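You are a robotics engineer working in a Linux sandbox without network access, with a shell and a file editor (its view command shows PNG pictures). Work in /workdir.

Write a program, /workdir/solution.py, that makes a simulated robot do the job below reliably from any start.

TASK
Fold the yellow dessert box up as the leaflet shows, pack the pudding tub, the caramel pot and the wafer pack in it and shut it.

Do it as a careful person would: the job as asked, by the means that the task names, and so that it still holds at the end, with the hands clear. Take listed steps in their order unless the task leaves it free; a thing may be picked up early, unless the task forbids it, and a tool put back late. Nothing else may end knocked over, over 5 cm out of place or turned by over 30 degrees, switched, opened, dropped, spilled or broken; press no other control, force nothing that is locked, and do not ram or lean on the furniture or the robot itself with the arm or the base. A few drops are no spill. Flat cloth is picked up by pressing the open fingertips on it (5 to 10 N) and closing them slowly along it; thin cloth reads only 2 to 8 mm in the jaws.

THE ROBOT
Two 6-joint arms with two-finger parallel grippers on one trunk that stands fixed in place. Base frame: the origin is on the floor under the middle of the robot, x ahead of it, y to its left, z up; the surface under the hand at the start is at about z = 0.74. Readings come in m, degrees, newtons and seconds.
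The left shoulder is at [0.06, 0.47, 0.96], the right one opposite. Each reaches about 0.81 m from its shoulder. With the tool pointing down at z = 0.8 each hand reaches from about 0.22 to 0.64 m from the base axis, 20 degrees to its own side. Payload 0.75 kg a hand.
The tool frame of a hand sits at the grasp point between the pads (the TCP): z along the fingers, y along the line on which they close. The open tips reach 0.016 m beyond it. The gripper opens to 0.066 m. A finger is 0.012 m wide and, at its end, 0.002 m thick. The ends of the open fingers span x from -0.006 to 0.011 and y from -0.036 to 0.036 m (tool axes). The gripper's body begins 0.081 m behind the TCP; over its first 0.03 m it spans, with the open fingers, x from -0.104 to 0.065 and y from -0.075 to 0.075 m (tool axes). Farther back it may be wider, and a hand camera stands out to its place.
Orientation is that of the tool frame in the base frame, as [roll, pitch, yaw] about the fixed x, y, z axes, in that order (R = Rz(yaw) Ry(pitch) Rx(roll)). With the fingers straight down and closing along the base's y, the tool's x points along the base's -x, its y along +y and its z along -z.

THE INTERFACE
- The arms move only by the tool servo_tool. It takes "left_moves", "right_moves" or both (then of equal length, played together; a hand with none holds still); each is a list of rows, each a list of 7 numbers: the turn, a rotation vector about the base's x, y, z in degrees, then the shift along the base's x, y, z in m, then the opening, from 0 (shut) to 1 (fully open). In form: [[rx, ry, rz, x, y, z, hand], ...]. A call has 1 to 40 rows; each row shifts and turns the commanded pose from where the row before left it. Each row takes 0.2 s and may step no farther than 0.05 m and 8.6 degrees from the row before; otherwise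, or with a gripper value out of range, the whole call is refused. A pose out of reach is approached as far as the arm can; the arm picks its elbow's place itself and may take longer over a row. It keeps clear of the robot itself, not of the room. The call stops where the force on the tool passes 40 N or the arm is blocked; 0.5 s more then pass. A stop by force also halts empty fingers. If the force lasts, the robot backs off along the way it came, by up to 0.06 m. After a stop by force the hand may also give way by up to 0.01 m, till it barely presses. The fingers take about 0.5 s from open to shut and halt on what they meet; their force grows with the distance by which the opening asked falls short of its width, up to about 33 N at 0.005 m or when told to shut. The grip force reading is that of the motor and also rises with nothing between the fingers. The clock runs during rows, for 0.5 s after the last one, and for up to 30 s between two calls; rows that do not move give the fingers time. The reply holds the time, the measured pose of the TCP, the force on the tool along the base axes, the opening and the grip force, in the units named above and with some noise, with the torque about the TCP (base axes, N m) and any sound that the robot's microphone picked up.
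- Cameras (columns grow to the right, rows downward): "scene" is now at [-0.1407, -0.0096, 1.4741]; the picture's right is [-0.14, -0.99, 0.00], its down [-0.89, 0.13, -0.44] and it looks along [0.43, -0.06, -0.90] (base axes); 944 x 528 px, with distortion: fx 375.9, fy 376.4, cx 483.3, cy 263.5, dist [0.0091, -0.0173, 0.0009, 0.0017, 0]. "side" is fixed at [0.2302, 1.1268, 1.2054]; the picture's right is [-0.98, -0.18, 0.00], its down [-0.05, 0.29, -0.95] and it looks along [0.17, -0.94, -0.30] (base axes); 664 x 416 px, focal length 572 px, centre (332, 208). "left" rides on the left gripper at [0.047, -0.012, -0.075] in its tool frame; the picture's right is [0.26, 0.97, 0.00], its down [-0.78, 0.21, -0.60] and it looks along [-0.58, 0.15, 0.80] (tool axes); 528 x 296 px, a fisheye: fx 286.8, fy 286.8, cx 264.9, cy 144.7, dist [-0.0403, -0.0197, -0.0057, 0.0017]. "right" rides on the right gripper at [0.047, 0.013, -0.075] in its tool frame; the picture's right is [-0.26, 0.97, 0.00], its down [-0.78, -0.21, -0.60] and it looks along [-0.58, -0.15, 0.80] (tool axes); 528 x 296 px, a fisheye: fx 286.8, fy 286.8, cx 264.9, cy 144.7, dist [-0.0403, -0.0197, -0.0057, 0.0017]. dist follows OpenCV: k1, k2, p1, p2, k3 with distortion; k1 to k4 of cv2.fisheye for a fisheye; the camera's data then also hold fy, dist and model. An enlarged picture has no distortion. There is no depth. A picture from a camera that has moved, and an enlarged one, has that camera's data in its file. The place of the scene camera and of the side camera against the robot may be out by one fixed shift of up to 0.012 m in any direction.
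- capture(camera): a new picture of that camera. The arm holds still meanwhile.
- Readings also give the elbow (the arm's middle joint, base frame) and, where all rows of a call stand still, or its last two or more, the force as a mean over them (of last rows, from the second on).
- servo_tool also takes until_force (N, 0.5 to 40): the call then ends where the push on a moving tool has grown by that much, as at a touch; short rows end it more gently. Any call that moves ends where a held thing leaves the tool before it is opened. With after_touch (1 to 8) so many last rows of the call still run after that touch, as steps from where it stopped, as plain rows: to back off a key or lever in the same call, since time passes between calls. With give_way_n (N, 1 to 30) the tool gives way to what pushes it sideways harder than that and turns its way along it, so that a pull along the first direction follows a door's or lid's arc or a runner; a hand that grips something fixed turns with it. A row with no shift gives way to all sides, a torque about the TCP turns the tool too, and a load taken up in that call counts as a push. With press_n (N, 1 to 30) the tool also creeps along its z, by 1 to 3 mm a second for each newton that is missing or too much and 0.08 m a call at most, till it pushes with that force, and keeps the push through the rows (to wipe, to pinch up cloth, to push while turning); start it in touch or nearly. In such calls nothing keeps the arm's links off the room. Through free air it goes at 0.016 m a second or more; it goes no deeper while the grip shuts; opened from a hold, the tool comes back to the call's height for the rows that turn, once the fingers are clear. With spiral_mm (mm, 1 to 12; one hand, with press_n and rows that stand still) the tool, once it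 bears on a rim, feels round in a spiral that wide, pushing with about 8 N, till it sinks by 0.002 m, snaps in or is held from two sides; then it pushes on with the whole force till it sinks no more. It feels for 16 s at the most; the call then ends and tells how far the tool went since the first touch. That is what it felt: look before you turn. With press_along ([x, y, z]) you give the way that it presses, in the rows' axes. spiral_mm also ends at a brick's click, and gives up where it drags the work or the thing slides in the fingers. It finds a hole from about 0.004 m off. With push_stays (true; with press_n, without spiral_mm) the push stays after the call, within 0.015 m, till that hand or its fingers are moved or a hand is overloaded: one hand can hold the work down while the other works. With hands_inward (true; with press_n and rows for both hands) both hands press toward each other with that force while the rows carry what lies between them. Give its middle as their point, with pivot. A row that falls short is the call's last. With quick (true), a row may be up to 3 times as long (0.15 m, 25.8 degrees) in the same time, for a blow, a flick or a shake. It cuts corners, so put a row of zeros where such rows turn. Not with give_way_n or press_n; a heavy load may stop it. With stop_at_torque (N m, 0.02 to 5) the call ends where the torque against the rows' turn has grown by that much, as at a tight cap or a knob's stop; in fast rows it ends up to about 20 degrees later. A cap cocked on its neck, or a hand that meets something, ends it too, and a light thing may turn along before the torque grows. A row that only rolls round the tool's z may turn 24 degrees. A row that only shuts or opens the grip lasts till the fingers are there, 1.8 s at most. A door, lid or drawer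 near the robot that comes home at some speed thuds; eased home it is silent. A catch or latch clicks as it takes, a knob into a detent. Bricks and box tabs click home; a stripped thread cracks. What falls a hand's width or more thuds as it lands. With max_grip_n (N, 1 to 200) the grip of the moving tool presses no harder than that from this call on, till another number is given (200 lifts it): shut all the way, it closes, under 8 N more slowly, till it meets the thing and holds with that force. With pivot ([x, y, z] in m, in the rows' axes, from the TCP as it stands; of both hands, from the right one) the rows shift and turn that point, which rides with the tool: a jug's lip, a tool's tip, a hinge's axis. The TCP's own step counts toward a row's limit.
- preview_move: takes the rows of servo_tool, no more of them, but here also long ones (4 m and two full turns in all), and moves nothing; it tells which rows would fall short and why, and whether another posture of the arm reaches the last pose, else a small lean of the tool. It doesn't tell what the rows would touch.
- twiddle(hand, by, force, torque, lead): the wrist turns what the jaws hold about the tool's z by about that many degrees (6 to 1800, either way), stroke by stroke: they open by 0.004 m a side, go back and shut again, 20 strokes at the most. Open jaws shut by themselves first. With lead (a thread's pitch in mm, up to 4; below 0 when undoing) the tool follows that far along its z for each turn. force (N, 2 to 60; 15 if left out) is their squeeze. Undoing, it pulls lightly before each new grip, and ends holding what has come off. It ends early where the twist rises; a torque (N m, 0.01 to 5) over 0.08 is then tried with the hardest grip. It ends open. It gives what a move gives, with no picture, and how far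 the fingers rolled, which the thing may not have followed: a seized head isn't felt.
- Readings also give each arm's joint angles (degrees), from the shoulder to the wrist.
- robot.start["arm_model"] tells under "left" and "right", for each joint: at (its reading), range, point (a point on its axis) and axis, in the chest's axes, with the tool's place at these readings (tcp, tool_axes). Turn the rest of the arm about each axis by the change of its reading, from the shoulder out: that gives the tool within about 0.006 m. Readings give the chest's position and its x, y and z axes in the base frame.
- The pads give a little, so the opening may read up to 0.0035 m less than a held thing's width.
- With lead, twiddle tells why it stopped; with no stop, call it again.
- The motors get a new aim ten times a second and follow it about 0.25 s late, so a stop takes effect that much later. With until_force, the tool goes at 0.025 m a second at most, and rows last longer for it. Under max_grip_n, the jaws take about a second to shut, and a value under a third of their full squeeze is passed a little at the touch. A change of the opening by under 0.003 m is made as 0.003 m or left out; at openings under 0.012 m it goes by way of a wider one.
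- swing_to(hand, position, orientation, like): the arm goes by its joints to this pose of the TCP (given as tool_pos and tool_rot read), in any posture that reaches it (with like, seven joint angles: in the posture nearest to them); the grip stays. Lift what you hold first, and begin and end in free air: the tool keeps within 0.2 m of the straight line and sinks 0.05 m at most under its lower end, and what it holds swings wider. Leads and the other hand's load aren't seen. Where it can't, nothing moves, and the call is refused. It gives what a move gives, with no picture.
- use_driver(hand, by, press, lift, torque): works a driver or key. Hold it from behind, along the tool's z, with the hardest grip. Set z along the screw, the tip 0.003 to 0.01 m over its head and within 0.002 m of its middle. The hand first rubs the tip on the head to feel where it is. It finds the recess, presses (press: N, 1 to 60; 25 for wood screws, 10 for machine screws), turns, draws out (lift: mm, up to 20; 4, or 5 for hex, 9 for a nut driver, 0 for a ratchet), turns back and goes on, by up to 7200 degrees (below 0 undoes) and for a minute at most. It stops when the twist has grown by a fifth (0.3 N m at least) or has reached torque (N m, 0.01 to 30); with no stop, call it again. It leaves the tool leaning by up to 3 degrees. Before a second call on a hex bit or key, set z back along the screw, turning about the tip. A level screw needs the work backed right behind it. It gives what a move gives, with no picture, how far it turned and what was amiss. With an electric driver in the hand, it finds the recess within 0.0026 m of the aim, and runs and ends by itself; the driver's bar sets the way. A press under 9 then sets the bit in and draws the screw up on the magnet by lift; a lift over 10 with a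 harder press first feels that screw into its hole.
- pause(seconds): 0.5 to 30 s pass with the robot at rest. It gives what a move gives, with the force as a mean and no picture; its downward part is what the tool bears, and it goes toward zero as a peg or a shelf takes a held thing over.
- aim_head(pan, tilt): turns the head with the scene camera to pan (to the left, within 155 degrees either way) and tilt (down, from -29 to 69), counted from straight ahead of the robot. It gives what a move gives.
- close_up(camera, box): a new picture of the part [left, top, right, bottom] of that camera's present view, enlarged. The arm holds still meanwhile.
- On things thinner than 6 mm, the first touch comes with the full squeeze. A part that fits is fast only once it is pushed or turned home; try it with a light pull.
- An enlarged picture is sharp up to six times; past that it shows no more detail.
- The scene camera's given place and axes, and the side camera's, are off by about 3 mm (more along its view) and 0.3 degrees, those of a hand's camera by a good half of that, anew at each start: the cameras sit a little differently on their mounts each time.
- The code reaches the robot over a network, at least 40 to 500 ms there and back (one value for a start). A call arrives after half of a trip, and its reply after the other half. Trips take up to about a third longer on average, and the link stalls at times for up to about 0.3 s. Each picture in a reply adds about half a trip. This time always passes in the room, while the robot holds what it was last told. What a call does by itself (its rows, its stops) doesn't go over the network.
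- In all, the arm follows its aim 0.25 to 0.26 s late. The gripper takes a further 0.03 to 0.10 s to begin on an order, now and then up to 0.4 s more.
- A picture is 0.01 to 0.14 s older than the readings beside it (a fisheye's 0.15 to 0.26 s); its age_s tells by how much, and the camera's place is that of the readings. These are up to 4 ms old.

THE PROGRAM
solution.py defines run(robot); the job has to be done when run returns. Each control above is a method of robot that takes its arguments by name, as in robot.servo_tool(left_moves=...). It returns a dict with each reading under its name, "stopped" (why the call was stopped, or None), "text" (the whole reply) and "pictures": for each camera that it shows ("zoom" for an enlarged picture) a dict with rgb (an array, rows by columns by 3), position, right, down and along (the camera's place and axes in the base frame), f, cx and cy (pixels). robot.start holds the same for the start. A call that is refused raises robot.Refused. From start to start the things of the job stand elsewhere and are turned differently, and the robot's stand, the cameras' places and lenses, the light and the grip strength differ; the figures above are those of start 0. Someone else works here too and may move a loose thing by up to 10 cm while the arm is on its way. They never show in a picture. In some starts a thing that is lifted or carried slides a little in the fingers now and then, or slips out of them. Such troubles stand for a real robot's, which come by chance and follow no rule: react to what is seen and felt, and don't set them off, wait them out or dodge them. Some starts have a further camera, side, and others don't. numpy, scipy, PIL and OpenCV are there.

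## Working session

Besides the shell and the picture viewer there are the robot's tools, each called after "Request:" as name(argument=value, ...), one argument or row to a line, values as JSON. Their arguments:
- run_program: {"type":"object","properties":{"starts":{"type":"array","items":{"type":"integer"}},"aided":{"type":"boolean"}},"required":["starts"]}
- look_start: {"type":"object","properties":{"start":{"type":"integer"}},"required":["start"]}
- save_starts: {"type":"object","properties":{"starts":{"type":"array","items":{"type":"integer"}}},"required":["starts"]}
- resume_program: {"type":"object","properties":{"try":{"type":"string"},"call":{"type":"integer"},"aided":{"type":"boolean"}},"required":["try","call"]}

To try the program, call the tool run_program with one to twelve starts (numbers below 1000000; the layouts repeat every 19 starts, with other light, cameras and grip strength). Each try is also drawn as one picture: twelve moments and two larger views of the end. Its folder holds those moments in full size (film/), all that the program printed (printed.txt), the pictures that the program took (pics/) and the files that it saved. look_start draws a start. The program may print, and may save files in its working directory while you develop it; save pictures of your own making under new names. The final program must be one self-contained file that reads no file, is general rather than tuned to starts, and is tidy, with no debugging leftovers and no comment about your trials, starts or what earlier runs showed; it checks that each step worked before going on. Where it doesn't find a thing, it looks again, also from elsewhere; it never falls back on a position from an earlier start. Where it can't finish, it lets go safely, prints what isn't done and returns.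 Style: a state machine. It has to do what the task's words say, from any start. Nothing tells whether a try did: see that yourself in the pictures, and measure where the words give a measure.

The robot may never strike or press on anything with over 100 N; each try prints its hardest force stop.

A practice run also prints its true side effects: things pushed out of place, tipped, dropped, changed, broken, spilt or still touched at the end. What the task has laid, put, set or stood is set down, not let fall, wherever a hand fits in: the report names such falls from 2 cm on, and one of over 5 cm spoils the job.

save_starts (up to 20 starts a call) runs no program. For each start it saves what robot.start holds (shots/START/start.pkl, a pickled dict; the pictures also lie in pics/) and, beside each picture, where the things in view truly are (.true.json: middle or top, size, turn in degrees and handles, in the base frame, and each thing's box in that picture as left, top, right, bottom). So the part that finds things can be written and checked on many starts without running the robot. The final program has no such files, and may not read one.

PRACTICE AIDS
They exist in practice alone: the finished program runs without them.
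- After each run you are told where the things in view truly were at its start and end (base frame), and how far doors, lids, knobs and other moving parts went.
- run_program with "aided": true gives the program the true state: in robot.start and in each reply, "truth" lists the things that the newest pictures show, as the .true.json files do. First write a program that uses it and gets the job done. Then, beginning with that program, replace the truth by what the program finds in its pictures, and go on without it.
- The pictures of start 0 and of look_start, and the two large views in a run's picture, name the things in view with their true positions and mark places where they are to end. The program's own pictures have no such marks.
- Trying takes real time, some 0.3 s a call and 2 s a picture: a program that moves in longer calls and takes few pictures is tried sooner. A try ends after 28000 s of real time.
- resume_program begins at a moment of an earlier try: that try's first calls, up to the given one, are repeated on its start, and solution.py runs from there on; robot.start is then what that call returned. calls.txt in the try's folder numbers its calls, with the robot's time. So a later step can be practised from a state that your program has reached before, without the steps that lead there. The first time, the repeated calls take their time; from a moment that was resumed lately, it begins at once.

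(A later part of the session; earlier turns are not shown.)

```bash
cd /workdir/dev; cat vision.py eyes.py
```

```text
class View:
    """One picture with its lens and pose."""

    def __init__(self, picture):
        self.rgb = np.asarray(picture['rgb'], np.float32)
        self.p = np.array(picture['position'], float)
        self.R = Rot.from_matrix(np.array([picture['right'], picture['down'], picture['along']], float).T).as_matrix()
        self.f = np.array([picture['f'], picture.get('fy', picture['f'])], float)
        self.centre = np.array([picture['cx'], picture['cy']], float) - 0.5
        self.dist, self.fisheye = picture.get('dist'), picture.get('model') == 'fisheye'
        self.size = np.array(self.rgb.shape[1::-1])

    def moved(self, p, R):
        other = copy.copy(self)
        other.p, other.R = p, R
        return other

    def nudged(self, change):
        return self.moved(self.p + change[:3], exp_rot(change[3:]) @ self.R)

    def project(self, points):
        Q = (np.asarray(points) - self.p) @ self.R
        if self.fisheye:
            r = np.hypot(Q[..., :1], Q[..., 1:2]) + 1e-12
            t = np.minimum(np.arctan2(r, Q[..., 2:]), 1.3)
            xy = Q[..., :2] * t * np.polyval([*self.dist[::-1], 1], t * t) / r
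        else:
            xy = Q[..., :2] / np.maximum(Q[..., 2:], 1e-3)
            if self.dist is not None:
                k1, k2, p1, p2, k3 = self.dist
                s = np.minimum((xy * xy).sum(-1, keepdims=True), 2.5)
                xy = xy * (1 + s * (k1 + s * (k2 + s * k3)) + 2 * xy @ [[p2], [p1]]) + s * [p2, p1]
        return xy * self.f + self.centre

    def sees(self, pixels, margin=3):
        return ((pixels >= margin) & (pixels <= self.size - 1 - margin)).all(-1)

    def across(self, points, out, along):
        """The pixels of points on edges, and the directions in the picture that cross the edges outward."""
        pixels = self.project(points)
        normal = (self.project(points + 0.001 * along) - pixels)[:, ::-1] * [1, -1]
        normal *= np.sign(((self.project(points + 0.001 * out) - pixels) * normal).sum(1, keepdims=True))
        return pixels, normal / (np.linalg.norm(normal, axis=1, keepdims=True) + 1e-12)


def sample(image, pixels):
    """The values of an image between its pixels."""
    flat = np.float32(pixels).reshape(-1, 2)
    rows = np.resize(flat, (len(flat) // 1000 + 1, 1000, 2))
    values = cv2.remap(image, rows, None, cv2.INTER_LINEAR, borderMode=cv2.BORDER_REPLICATE)
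    return values.reshape(-1, *image.shape[2:])[:len(flat)].reshape(pixels.shape[:-1] + image.shape[2:])


def yellowness(rgb):
    return np.minimum(rgb[..., 0], 1.3 * rgb[..., 1]) - rgb[..., 2]


def is_card(rgb):
    return yellowness(rgb) > 0.45 * rgb[..., 0] + 6


def find_blank(view):
    """The flat blank that best fits the yellow in a picture, or None."""
    x, y, cell = np.arange(0.1, 0.85, 0.004), np.arange(-0.75, 0.65, 0.004), 0.004
    pixels = view.project(level_grid(x, y, BOARD_TOP))
    seen = np.float32(is_card(sample(view.rgb, pixels)) & view.sees(pixels))
    seen, span, best = np.pad(seen, 40), np.arange(-80, 81) * cell, (0, None)
    for yaw in range(-180, 180, 3):
        shape = np.float32(panel_at(level_grid(span, span, 0) @ turn(Z, yaw)) >= 0)
        fit = cv2.matchTemplate(seen, 2 * shape - cv2.dilate(shape, np.ones((9, 9))), cv2.TM_CCORR) / shape.sum()
        i, j = np.unravel_index(fit.argmax(), fit.shape)
        best = max(best, (fit[i, j], Box(x[0] + (i + 40) * cell, y[0] + (j + 40) * cell, yaw)), key=lambda b: b[0])
    return best[1] if best[0] > 0.7 else None


def outline_edges(view, points, out, reach):
    """Where the picture turns from card to something bright, near each point of an outline."""
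    pixels, normal = view.across(points, out, cross(Z, out))
    steps = np.arange(-reach - 3, reach + 3.1, 0.5)
    line = pixels[:, None] + steps[:, None] * normal[:, None]
    yellow, beyond = yellowness(sample(view.rgb, line)), sample(view.rgb, line + 4 * normal[:, None]).max(2)[:, 6:-6]
    inside, drop, slope = yellow[:, 2:-10], yellow[:, 2:-10] - yellow[:, 10:-2], yellow[:, 4:-8] - yellow[:, 8:-4]
    strength = slope * ((drop > 0.55 * inside) & (drop > 30) & (beyond > 0.6 * inside) & view.sees(line[:, 6:-6]))
    i, j = np.arange(len(points)), strength.argmax(1)
    good = (strength[i, j] > 0) & (j > 0) & (j < strength.shape[1] - 1)
    a, b, c = (slope[i, np.clip(j + k, 0, slope.shape[1] - 1)] for k in (-1, 0, 1))
    offset = steps[6 + j] + 0.25 * np.clip((a - c) / np.minimum(a - 2 * b + c, -1e-6), -1, 1)
    return good, (pixels + offset[:, None] * normal)[good], normal[good]


def sight(view, box, reaches):
    """The pose from which the flat blank looks as in a picture, and the weights of that pose's six parts; or None."""
    points, out = box.outline()
    change, scale = np.zeros(6), np.repeat([0.01, 0.06], 3)
    for reach in reaches:
        good, found, normal = outline_edges(view.nudged(change), points, out, reach)
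        if good.sum() < 50:
            return None
        fit = least_squares(lambda c: np.r_[((view.nudged(c).project(points[good]) - found) * normal).sum(1), c / scale * reach / 6],
                            change, loss='cauchy', f_scale=max(0.4, reach / 6), x_scale=scale, xtol=1e-4, ftol=1e-4)
        change = fit.x
    if np.sum(np.abs(fit.fun) < 0.8) < max(50, 0.6 * good.sum()):
        return None
    spread = 0.3 * np.linalg.inv(fit.jac.T @ fit.jac) + np.diag(np.repeat([0.0002, 0.0005], 3) ** 2)
    return view.nudged(change), np.linalg.cholesky(np.linalg.inv(spread)).T


class Calibration:
    """The errors of the scene camera and of both arms, as far as pictures of the flat blank have shown them."""

    HAND = np.r_[np.radians([1.2, 0.8, 0.8, 3, 2.5, 3]), 0.007, 0.007, 0.003, 0.007, 0.007, [0.0015] * 3, [0.0035] * 3]
    SPREAD = np.r_[0.03, 0.03, 0.1, [0.008] * 3, [0.005] * 3, HAND, HAND]
    PARTS = {'blank': np.arange(3), 'scene': np.arange(3, 9), 'left': np.arange(9, 26), 'right': np.arange(26, 43)}

    def __init__(self):
        self.mean, self.covariance = np.zeros(43), np.eye(43)

    def errors(self, part, x=None):
        return ((self.mean if x is None else x) * self.SPREAD)[self.PARTS[part]]

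    def refine(self, box, shots):
        """Take in pictures, each with the arm that took it or None, and tell where the blank lies."""
        origin = box.at(0, 0)

        def posed(arm, view, x):
            """The picture with its pose against the blank as first guessed."""
            view = view.moved(*arm.camera(view.joints, self.errors(arm.name, x))) if arm else view.nudged(self.errors('scene', x))
            shift = self.errors('blank', x)
            back = exp_rot(-shift[2] * Z)
            return view.moved(origin + back @ (view.p - origin - shift * [1, 1, 0]), back @ view.R)

        def misfit(arm, view, seen, weights, x):
            view = posed(arm, view, x)
            return weights @ np.r_[view.p - seen.p, log_rot(view.R @ seen.R.T)]

        x, known, steps = self.mean, np.linalg.inv(self.covariance), 0.01 * np.eye(43)
        for reaches in (40, 28, 18, 10, 5, 3, 3), (12, 6, 4, 3, 3):
            sights = [(arm, view, *found) for arm, view in shots if (found := sight(posed(arm, view, x), box, reaches))]
            for softness in 300, 30, 10, 5, 5:
                H, g, agreeing = known, known @ (x - self.mean), []
                for one in sights:
                    camera = one[0].name if one[0] else 'scene'
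                    e, J = misfit(*one, x), np.zeros((6, 43))
                    for i in *self.PARTS['blank'], *self.PARTS[camera]:
                        J[:, i] = (misfit(*one, x + steps[i]) - e) / 0.01
                    weight = 1 / (1 + e @ e / softness ** 2)
                    H, g = H + weight * J.T @ J, g + weight * J.T @ e
                    agreeing += [camera] * int(e @ e < 8 ** 2)
                x = x - np.linalg.solve(H, g)
        if 'scene' not in agreeing or min(agreeing.count('left'), agreeing.count('right')) < 4:
            raise Setback('the pictures of the blank do not agree')
        self.mean[3:], self.covariance[3:, 3:] = x[3:], np.linalg.inv(H)[3:, 3:]
        self.log = [round(float(np.linalg.norm(misfit(*one, x))), 1) for one in sights]  # DEV
        shift = self.errors('blank', x)
        return Box(box.x + shift[0], box.y + shift[1], box.yaw + np.degrees(shift[2]))


def viewpoints(arm, box, view, count=8):
    """Poses, unlike each other, from which a hand's camera sees much of the blank."""
    points, side, found = box.outline()[0], arm.side, []
    for yaw, (towards, lean), v in itertools.product(range(0, 360, 30), ((Z, 0), (side * Y, 22), (side * Y, 45), (-X, 25), (side * Y - X, 35)),
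                                                     (90, -10, -120)):
        R = leaning(turn(Z, yaw) @ Y, towards, lean)
        axes = R @ arm.mount[1]
        gaze = unit(axes[:, 2] - 0.2 * axes[:, 1])
        eye = box.at(0, v) - 0.25 * gaze
        p = eye - R @ arm.mount[0]
        wrist = p - 0.216 * R[:, 2]
        if p[2] < BOARD_TOP + 0.085 or min(p[0], wrist[0]) < 0.27 or max(p[0], wrist[0]) > box.x + 0.1:
            continue
        if arm.chain.slack(p, R) > 0.015 and view.sees(view.moved(eye, axes).project(points)).sum() > 110:
            q, miss = arm.chain.posture(p, R)
            if miss < 1e-4 and abs(q[3]) < 1.5 and 0.4 < q[4] < 2.1 and abs(q[5]) < 2.9:
                found.append((q, dict(p=p, R=R)))
    chosen = found[:1]
    while len(chosen) < min(count, len(found)):
        chosen.append(max(found, key=lambda f: min(np.linalg.norm((f[0] - c[0]) * [2, 2, 2, 2, 2, 0.7]) for c in chosen)))
    return [pose for _, pose in sorted(chosen, key=lambda c: c[0][5])]


def edge_field(view, blur):
    """The strength and the doubled direction of the picture's edges; strong and faint ones count nearly alike."""
    image = cv2.GaussianBlur(np.log(view.rgb + 20), (0, 0), 1.1)
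    gx, gy = (cv2.Sobel(image, cv2.CV_32F, *d, scale=1 / 8) for d in ((1, 0), (0, 1)))
    xx, xy, yy = (gx * gx).sum(2), (gx * gy).sum(2), (gy * gy).sum(2)
    strength = np.sqrt(xx + yy) + 1e-6
    field = np.dstack([xx - yy, 2 * xy]) / (strength * (strength + 0.012))[..., None]
    return cv2.GaussianBlur(field, (0, 0), blur)


def edge_strength(view, field, points, along):
    """How clearly a picture shows edges that run along these directions through these points."""
    pixels = view.project(points)
    dx, dy = np.moveaxis(view.project(points + 0.001 * along / np.linalg.norm(along, axis=-1, keepdims=True)) - pixels, -1, 0)
    across = (sample(field, pixels) * np.stack([dy * dy - dx * dx, -2 * dx * dy], -1)).sum(-1) / (dx * dx + dy * dy + 1e-12)
    return across * view.sees(pixels)


def climb(score, x, steps):
    """Go on to the best of the neighbouring points for as long as one is better; score takes many points at once."""
    moves = np.array(list(itertools.product((0, -1, 1), repeat=len(x)))) * steps
    for _ in range(12):
        scores = score(x + moves)
        x = x + moves[scores.argmax()]
        if not scores.argmax():
            break
    return scores.max(), x


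def ring(radius):
    a = np.arange(24) * np.pi / 12
    return radius * np.c_[np.cos(a), np.sin(a)]


def oblong(length, width, parts):
    corners = np.array([[1, 1], [-1, 1], [-1, -1], [1, -1]]) * [length / 2, width / 2]
    return np.vstack([np.linspace(a, b, round(parts * np.linalg.norm(b - a) / length), endpoint=False)
                      for a, b in zip(corners, np.roll(corners, -1, 0))])


class Solid:
    """A convex thing with a flat top, and points along its edges with the two faces that meet there."""

    def __init__(self, outline, taper, height, coloured):
        self.outline, self.taper, self.height, self.coloured = outline, taper, height, coloured
        self.radius, self.width = np.linalg.norm(outline, axis=1).max(), np.ptp(outline[:, 1])
        self.round = self.width > 1.99 * self.radius
        up = np.tile(Z, (len(outline), 1))
        top, bottom = np.c_[outline, up[:, 2] * height / 2], np.c_[outline * taper, -up[:, 2] * height / 2]
        along = np.roll(top, -1, 0) - top
        side = np.cross(along, top - bottom)
        edges = [(top + along / 2, along, up, side), (bottom + taper * along / 2, along, -up, side)]
        edges += [(bottom + t * (top - bottom), top - bottom, side, np.roll(side, 1, 0)) for t in np.linspace(0.1, 0.9, 6)]
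        self.places, self.along, *self.faces = map(np.vstack, zip(*edges))
        self.on_rim = np.arange(len(self.places)) < 2 * len(outline)

    def stance(self, lying):
        """How it is turned when it stands or lies, and how high its middle is then."""
        tip = np.arctan2(self.radius * (1 - self.taper), self.height)
        return (turn(Y, 90 - np.degrees(tip)), self.radius * (1 + self.taper) / 2 * np.cos(tip)) if lying else (np.eye(3), self.height / 2)

    def surface(self, place):
        stance, lift = self.stance(place.lying)
        points = np.vstack([self.places * [k, k, 1] for k in (1, 0.7, 0.3)])
        return points @ (turn(Z, place.yaw) @ stance).T + place.foot + lift * Z

    def match(self, view, field, centres, turns):
        """How well the picture's edges bear out each of these poses, from 0 to 1."""
        eye = np.einsum('ni,nij->nj', view.p - centres, turns)
        a, b = (eye @ face.T > (face * self.places).sum(1) for face in self.faces)
        n, k = np.nonzero((a != b) | (a & self.on_rim))
        points, along = (np.einsum('nij,nj->ni', turns[n], v[k]) for v in (self.places, self.along))
        return np.bincount(n, edge_strength(view, field, points + centres[n], along), len(centres)) / np.bincount(n, None, len(centres))


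def is_teal(rgb):
    return np.minimum(rgb[..., 1], 1.6 * rgb[..., 2]) > 1.2 * rgb[..., 0] + 4


def is_brown(rgb):
    return (rgb[..., 0] > 1.5 * rgb[..., 1] + 4) & (rgb[..., 0] > 1.8 * rgb[..., 2])


def is_pale(rgb):
    return rgb.min(-1) > np.maximum(0.62 * rgb.max(-1), 65)


BOARD_HALF = np.array([0.165, 0.4])
BOARD = Solid(oblong(*2 * BOARD_HALF, 12), 1, BOARD_TOP - TABLE_TOP, is_pale)
GOODS = {'wafer pack': Solid(oblong(0.07, 0.04, 10), 1, 0.032, is_teal),
         'caramel pot': Solid(ring(0.02), 0.77, 0.033, is_brown),
         'pudding tub': Solid(ring(0.027), 0.82, 0.033, is_pale)}
Place = collections.namedtuple('Place', 'foot yaw lying score')


def find_solid(view, solid, xs, ys, yaws, floor, lying=False):
    """The place, among those of a grid and near them, where a thing fits a picture best; floor gives the height under a point."""
    stance, lift = solid.stance(lying)
    cell, yaw_step = xs[1] - xs[0], yaws[1] - yaws[0] if len(yaws) > 1 else 0

    def feet(poses):
        return np.c_[poses[:, :2], floor(poses[:, :2])]

    def score(field):
        return lambda poses: solid.match(view, field, feet(poses) + lift * Z, Rot.from_rotvec(poses[:, 2:] * Z, degrees=True).as_matrix() @ stance)

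    grid = level_grid(xs, ys, 0).reshape(-1, 3)
    centres = feet(grid) + lift * Z
    pixels, scale = view.project(centres), view.f[0] / np.linalg.norm(centres.mean(0) - view.p)
    coloured = cv2.GaussianBlur(np.float32(solid.coloured(view.rgb)), (0, 0), 0.007 * scale)
    grid = grid[view.sees(pixels) & ((sample(coloured, pixels) > 0.3) | (solid is BOARD))]
    if not len(grid):
        return Place(None, 0, lying, 0)
    coarse, middling, fine = (score(edge_field(view, blur)) for blur in (0.5 * cell * scale, 0.25 * cell * scale, 0.7))
    poses = np.vstack([grid + yaw * Z for yaw in yaws])
    scores, found = np.concatenate([coarse(part) for part in np.array_split(poses, len(poses) // 3000 + 1)]), []
    for _ in range(6):
        x = poses[scores.argmax()]
        scores[np.abs(poses - x)[:, :2].max(1) < 1.5 * cell] = -1
        for stage, part in (middling, 0.5), (fine, 0.25), (fine, 0.1):
            best, x = climb(stage, x, part * np.array([cell, cell, yaw_step]))
        found.append(Place(feet(x[None])[0], x[2], lying, best))
    return max(found, key=lambda place: place.score)


class Likeness:
    """How well a shape of the box explains the yellow faces and the dark cut edges in a picture."""

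    def __init__(self, view):
        self.view, self.scale = view, view.f[0] / np.linalg.norm(view.p - [0.42, -0.1, BOARD_TOP]) / 1000
        rgb = cv2.GaussianBlur(view.rgb, (0, 0), 0.6)
        card = np.clip((yellowness(rgb) / (rgb[..., 0] + 12) - 0.38) / 0.2, -1, 1)
        self.card = cv2.resize(card * np.clip((rgb[..., 0] - 35) / 40, 0, 1), None, fx=0.5, fy=0.5, interpolation=cv2.INTER_AREA)
        around = cv2.morphologyEx(rgb[..., 0], cv2.MORPH_CLOSE, np.ones((int(2.5 * self.scale) * 2 + 1,) * 2))
        dark = np.maximum((around - rgb[..., 0]) / (around + 40) - 0.06, 0)
        self.dark = {blur: cv2.GaussianBlur(dark, (0, 0), blur * self.scale) * blur for blur in (1.2, 2.5)}

    def cover(self, places):
        mask = np.zeros(self.card.shape, np.uint8)
        faces = [outline @ R.T + t + 0.0015 * R[:, 2] * np.sign((self.view.p - t) @ R[:, 2]) for outline, (R, t) in zip(OUTLINES, places)]
        pixels = np.int32((self.view.project(np.vstack(faces)) - 0.5) * 8 + 0.5)
        for corners in np.split(pixels, np.cumsum([len(face) for face in faces])[:-1]):
            cv2.fillPoly(mask, [corners], 1, shift=4)
        return mask

    def score(self, box, blur):
        """The area in square mm that speaks for this shape."""
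        places = box.places()
        R, t = map(np.array, zip(*places))
        points = np.einsum('nij,nj->ni', R[EDGE_PANEL], EDGE_PLACE) + t[EDGE_PANEL]
        facing = np.einsum('nij,nj->ni', R[EDGE_PANEL], EDGE_OUT) @ unit(self.view.p - box.at(0, -60))
        points, facing = points[facing > 0.1], facing[facing > 0.1]
        local, eye = (points - t[:, None]) @ R, (self.view.p - t[:, None]) @ R
        share = local[..., 2:] / (local[..., 2:] - eye[..., 2:] + 1e-9)
        behind = (local[..., 2] * np.sign(eye[..., 2]) < -0.001) & (panel_at(local + share * (eye - local)) == np.arange(len(R))[:, None])
        dark = sample(self.dark[blur], self.view.project(points))
        return (self.card * self.cover(places)).sum() * 4 / self.scale ** 2 + 60 * (dark * np.minimum(facing, 0.5) * 2) @ ~behind.any(0)

    def misfit(self, box):
        """The share of the yellow near the box that lies outside this shape, and of the shape that is not yellow."""
        cover = self.cover(box.places())
        near = cv2.dilate(cover, np.ones((int(15 * self.scale),) * 2))
        return np.array([((self.card > 0.5) & (near > cover)).sum(), ((self.card < -0.5) & (cover > 0)).sum()]) / max(cover.sum(), 1)


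def fit_box(view, box, creases):
    """The place of the box, and the bends of these creases, that best explain a picture; and the misfit."""
    likeness, guess = Likeness(view), np.array([1000 * box.x, 1000 * box.y, 2 * box.yaw, *(box.bends[c] / 1.5 for c in creases)])
    single = np.eye(len(guess))
    moves = list(single) + [(single[3 + creases.index(PANELS[c][0])] - k * single[3 + i]) for i, c in enumerate(creases)
                            if PANELS[c][0] in creases and c in ('rim', 'inner', 'lid', 'flap') for k in (1, 2)]

    def shape(x):
        return Box(x[0] / 1000, x[1] / 1000, x[2] / 2, {**box.bends, **dict(zip(creases, 1.5 * x[3:]))})

    def value(x, blur):
        return likeness.score(shape(x), blur) - np.abs(x - guess).sum() - 100 * np.maximum(-x[3:], 0).sum()

    x = guess
    for step, blur in (8, 2.5), (3, 2.5), (0, 2.5), (3, 2.5), (1.5, 1.2), (0.7, 1.2), (0.35, 1.2):
        best = value(x, blur)
        for i in range(3, len(x)) if not step else ():
            best, x = max([(best, x)] + [(value(y, blur), y) for y in x + (np.arange(0, 90, 3.0) - x[i])[:, None] * single[i]], key=lambda f: f[0])
        for _ in range(8 if step else 0):
            before = best
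            for move in moves:
                for sign in 1, -1:
                    while (tried := value(x + sign * step * move, blur)) > best:
                        best, x = tried, x + sign * step * move
            if best < before + 2:
                break
    return shape(x), likeness.misfit(shape(x))


class Eyes(Rig):
    """The robot with what it knows of the things in front of it."""

    def __init__(self, robot):
        super().__init__(robot)
        self.calibration, self.scene = Calibration(), None
        self.box, self.board, self.table_end, self.goods = None, None, None, {}
        self.loose = []

    def picture(self, camera):
        return View(self.call('capture', camera=camera)['pictures'][camera])

    def hand_picture(self, arm):
        view = self.picture(arm.name)
        view.joints = self.joints(arm) - arm.offset
        return view.moved(*arm.camera(view.joints, arm.errors))

    def close_up(self, points, corrected=True):
        """An enlarged picture from the scene camera that shows all these points."""
        error = self.calibration.errors('scene')
        pixels = self.scene.nudged(error).project(points)
        part = np.r_[np.maximum(pixels.min(0) - 8, 0), np.minimum(pixels.max(0) + 8, self.scene.size)]
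        view = View(self.call('close_up', camera='scene', box=part.tolist())['pictures']['zoom'])
        return view.nudged(error) if corrected else view

    def search_blank(self):
        for pan, tilt in (0, 54), (-25, 50), (25, 50), (0, 40):
            self.call('aim_head', pan=pan, tilt=tilt)
            self.scene = self.picture('scene')
            self.box = find_blank(self.scene)
            if self.box:
                return
        raise Setback('the flat box is nowhere to be seen')

    def calibrate(self):
        """Let all three cameras look at the flat blank, and learn from it where they and the hands truly are."""
        shots = [(None, self.close_up(self.box.corners(), corrected=False))]
        for arm in self.left, self.right:
            for pose in viewpoints(arm, self.box, View(self.robot.start['pictures'][arm.name])):
                self.go(arm, pose, wait=6)
                shots.append((arm, self.hand_picture(arm)))
            park(self, arm)
        self.box = self.calibration.refine(self.box, shots)
        for arm in self.left, self.right:
            arm.correct(self.calibration.errors(arm.name))

    def look_at_board(self):
        """Find the board, and how far beyond its left end the table goes."""
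        self.scene = self.picture('scene')
        view = self.scene.nudged(self.calibration.errors('scene'))
        xs, ys = self.box.x + np.arange(-0.12, 0.12, 0.008), self.box.y + np.arange(-0.3, 0.2, 0.008)
        board = find_solid(view, BOARD, xs, ys, np.arange(-8, 9, 2), lambda xy: np.full(len(xy), TABLE_TOP))
        if board.score < 0.5:
            raise Setback('the board is not to be seen')
        self.board, beyond, R = board, BOARD_HALF[1] + np.arange(0.045, 0.3, 0.004), turn(Z, board.yaw)
        points = level_grid(np.arange(-0.15, 0.15, 0.005), beyond, 0) @ R.T + board.foot
        edge = np.percentile(edge_strength(view, edge_field(view, 1.5), points, R[:, 0]), 40, axis=0)
        self.table_end = beyond[np.argmax(edge > min(0.3, 0.8 * edge.max()))]

    def on_board(self, xy):
        """A place along the board's own axes."""
        return (xy[..., :2] - self.board.foot[:2]) @ turn(Z, self.board.yaw)[:2, :2]

    def floor(self, xy, margin=0):
        return np.where((np.abs(self.on_board(xy)) < BOARD_HALF + margin).all(-1), BOARD_TOP, TABLE_TOP)

    def look_at_box(self):
        """Measure where the box is and how far its loose creases are bent."""
        for margin in 0.01, 0.04, 0.1:
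            corners = self.box.corners()
            view = self.close_up(np.vstack([corners + margin * d for d in (X, -X, Y, -Y)]))
            self.box, misfit = fit_box(view, self.box, self.loose)
            if misfit[0] < 0.03 and view.sees(view.project(self.box.corners())).all():
                return
        raise Setback('the box does not look as it should')

    def find(self, view, name, xs, ys, floor, lying=False):
        solid = GOODS[name]
        yaws = np.arange(0, 360, 30) if lying else [0] if solid.round else np.arange(0, 180, 15)
        return find_solid(view, solid, xs, ys, yaws, floor, lying)

    def find_again(self, view, name, reach=0.016):
        """A thing near the place where it was seen last, or None."""
        last, span = self.goods[name], np.arange(-reach, reach + 0.001, 0.004)
        place = self.find(view, name, last.foot[0] + span, last.foot[1] + span, lambda xy: np.full(len(xy), last.foot[2]), last.lying)
        return place if place.score > min(0.6, 0.85 * last.score) else None

    def find_anywhere(self, view, name, xs, ys):
        """A thing in the tray or around it, standing or lying, or None."""
        areas = [(xs, ys, self.floor, 0.6)]
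        if self.box.bends['rim'] > 45:
            inside = self.box.x + np.arange(-0.072, 0.073, 0.004), self.box.y + np.arange(-0.048, 0.045, 0.004)
            areas.insert(0, (*inside, lambda xy: np.full(len(xy), BOARD_TOP + 0.003), 0.42))
        for xs, ys, floor, needed in areas:
            place = self.find(view, name, xs, ys, floor)
            if GOODS[name].round and place.score < 0.68:
                place = max(place, self.find(view, name, xs, ys, floor, lying=True), key=lambda p: p.score - 0.08 * p.lying)
            if place.score > needed:
                return place
        return None

    def look_at_goods(self):
        """Find the three things, with the left hand's camera if the scene camera doesn't show one."""
        x, y, _ = self.board.foot
        xs, ys = np.arange(x - 0.22, x + 0.22, 0.004), np.arange(self.box.y - 0.07, y + self.table_end, 0.004)
        view = self.close_up(np.vstack([level_grid(xs[[0, -1]], ys[[0, -1]], z).reshape(-1, 3) for z in (TABLE_TOP, BOARD_TOP + 0.04)]))
        found = {name: name in self.goods and self.find_again(view, name) or self.find_anywhere(view, name, xs, ys) for name in GOODS}
        for y in np.linspace(max(ys[0], 0), ys[-1], 3):
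            if all(found.values()):
                break
            self.go(self.left, dict(p=np.array([0.38, y + 0.08, 0.98]), R=leaning(-X, Y, 15)), wait=6)
            view = self.hand_picture(self.left)
            found = {name: place or self.find_anywhere(view, name, xs, ys) for name, place in found.items()}
        park(self, self.left)
        self.goods = {name: place for name, place in found.items() if place}
```

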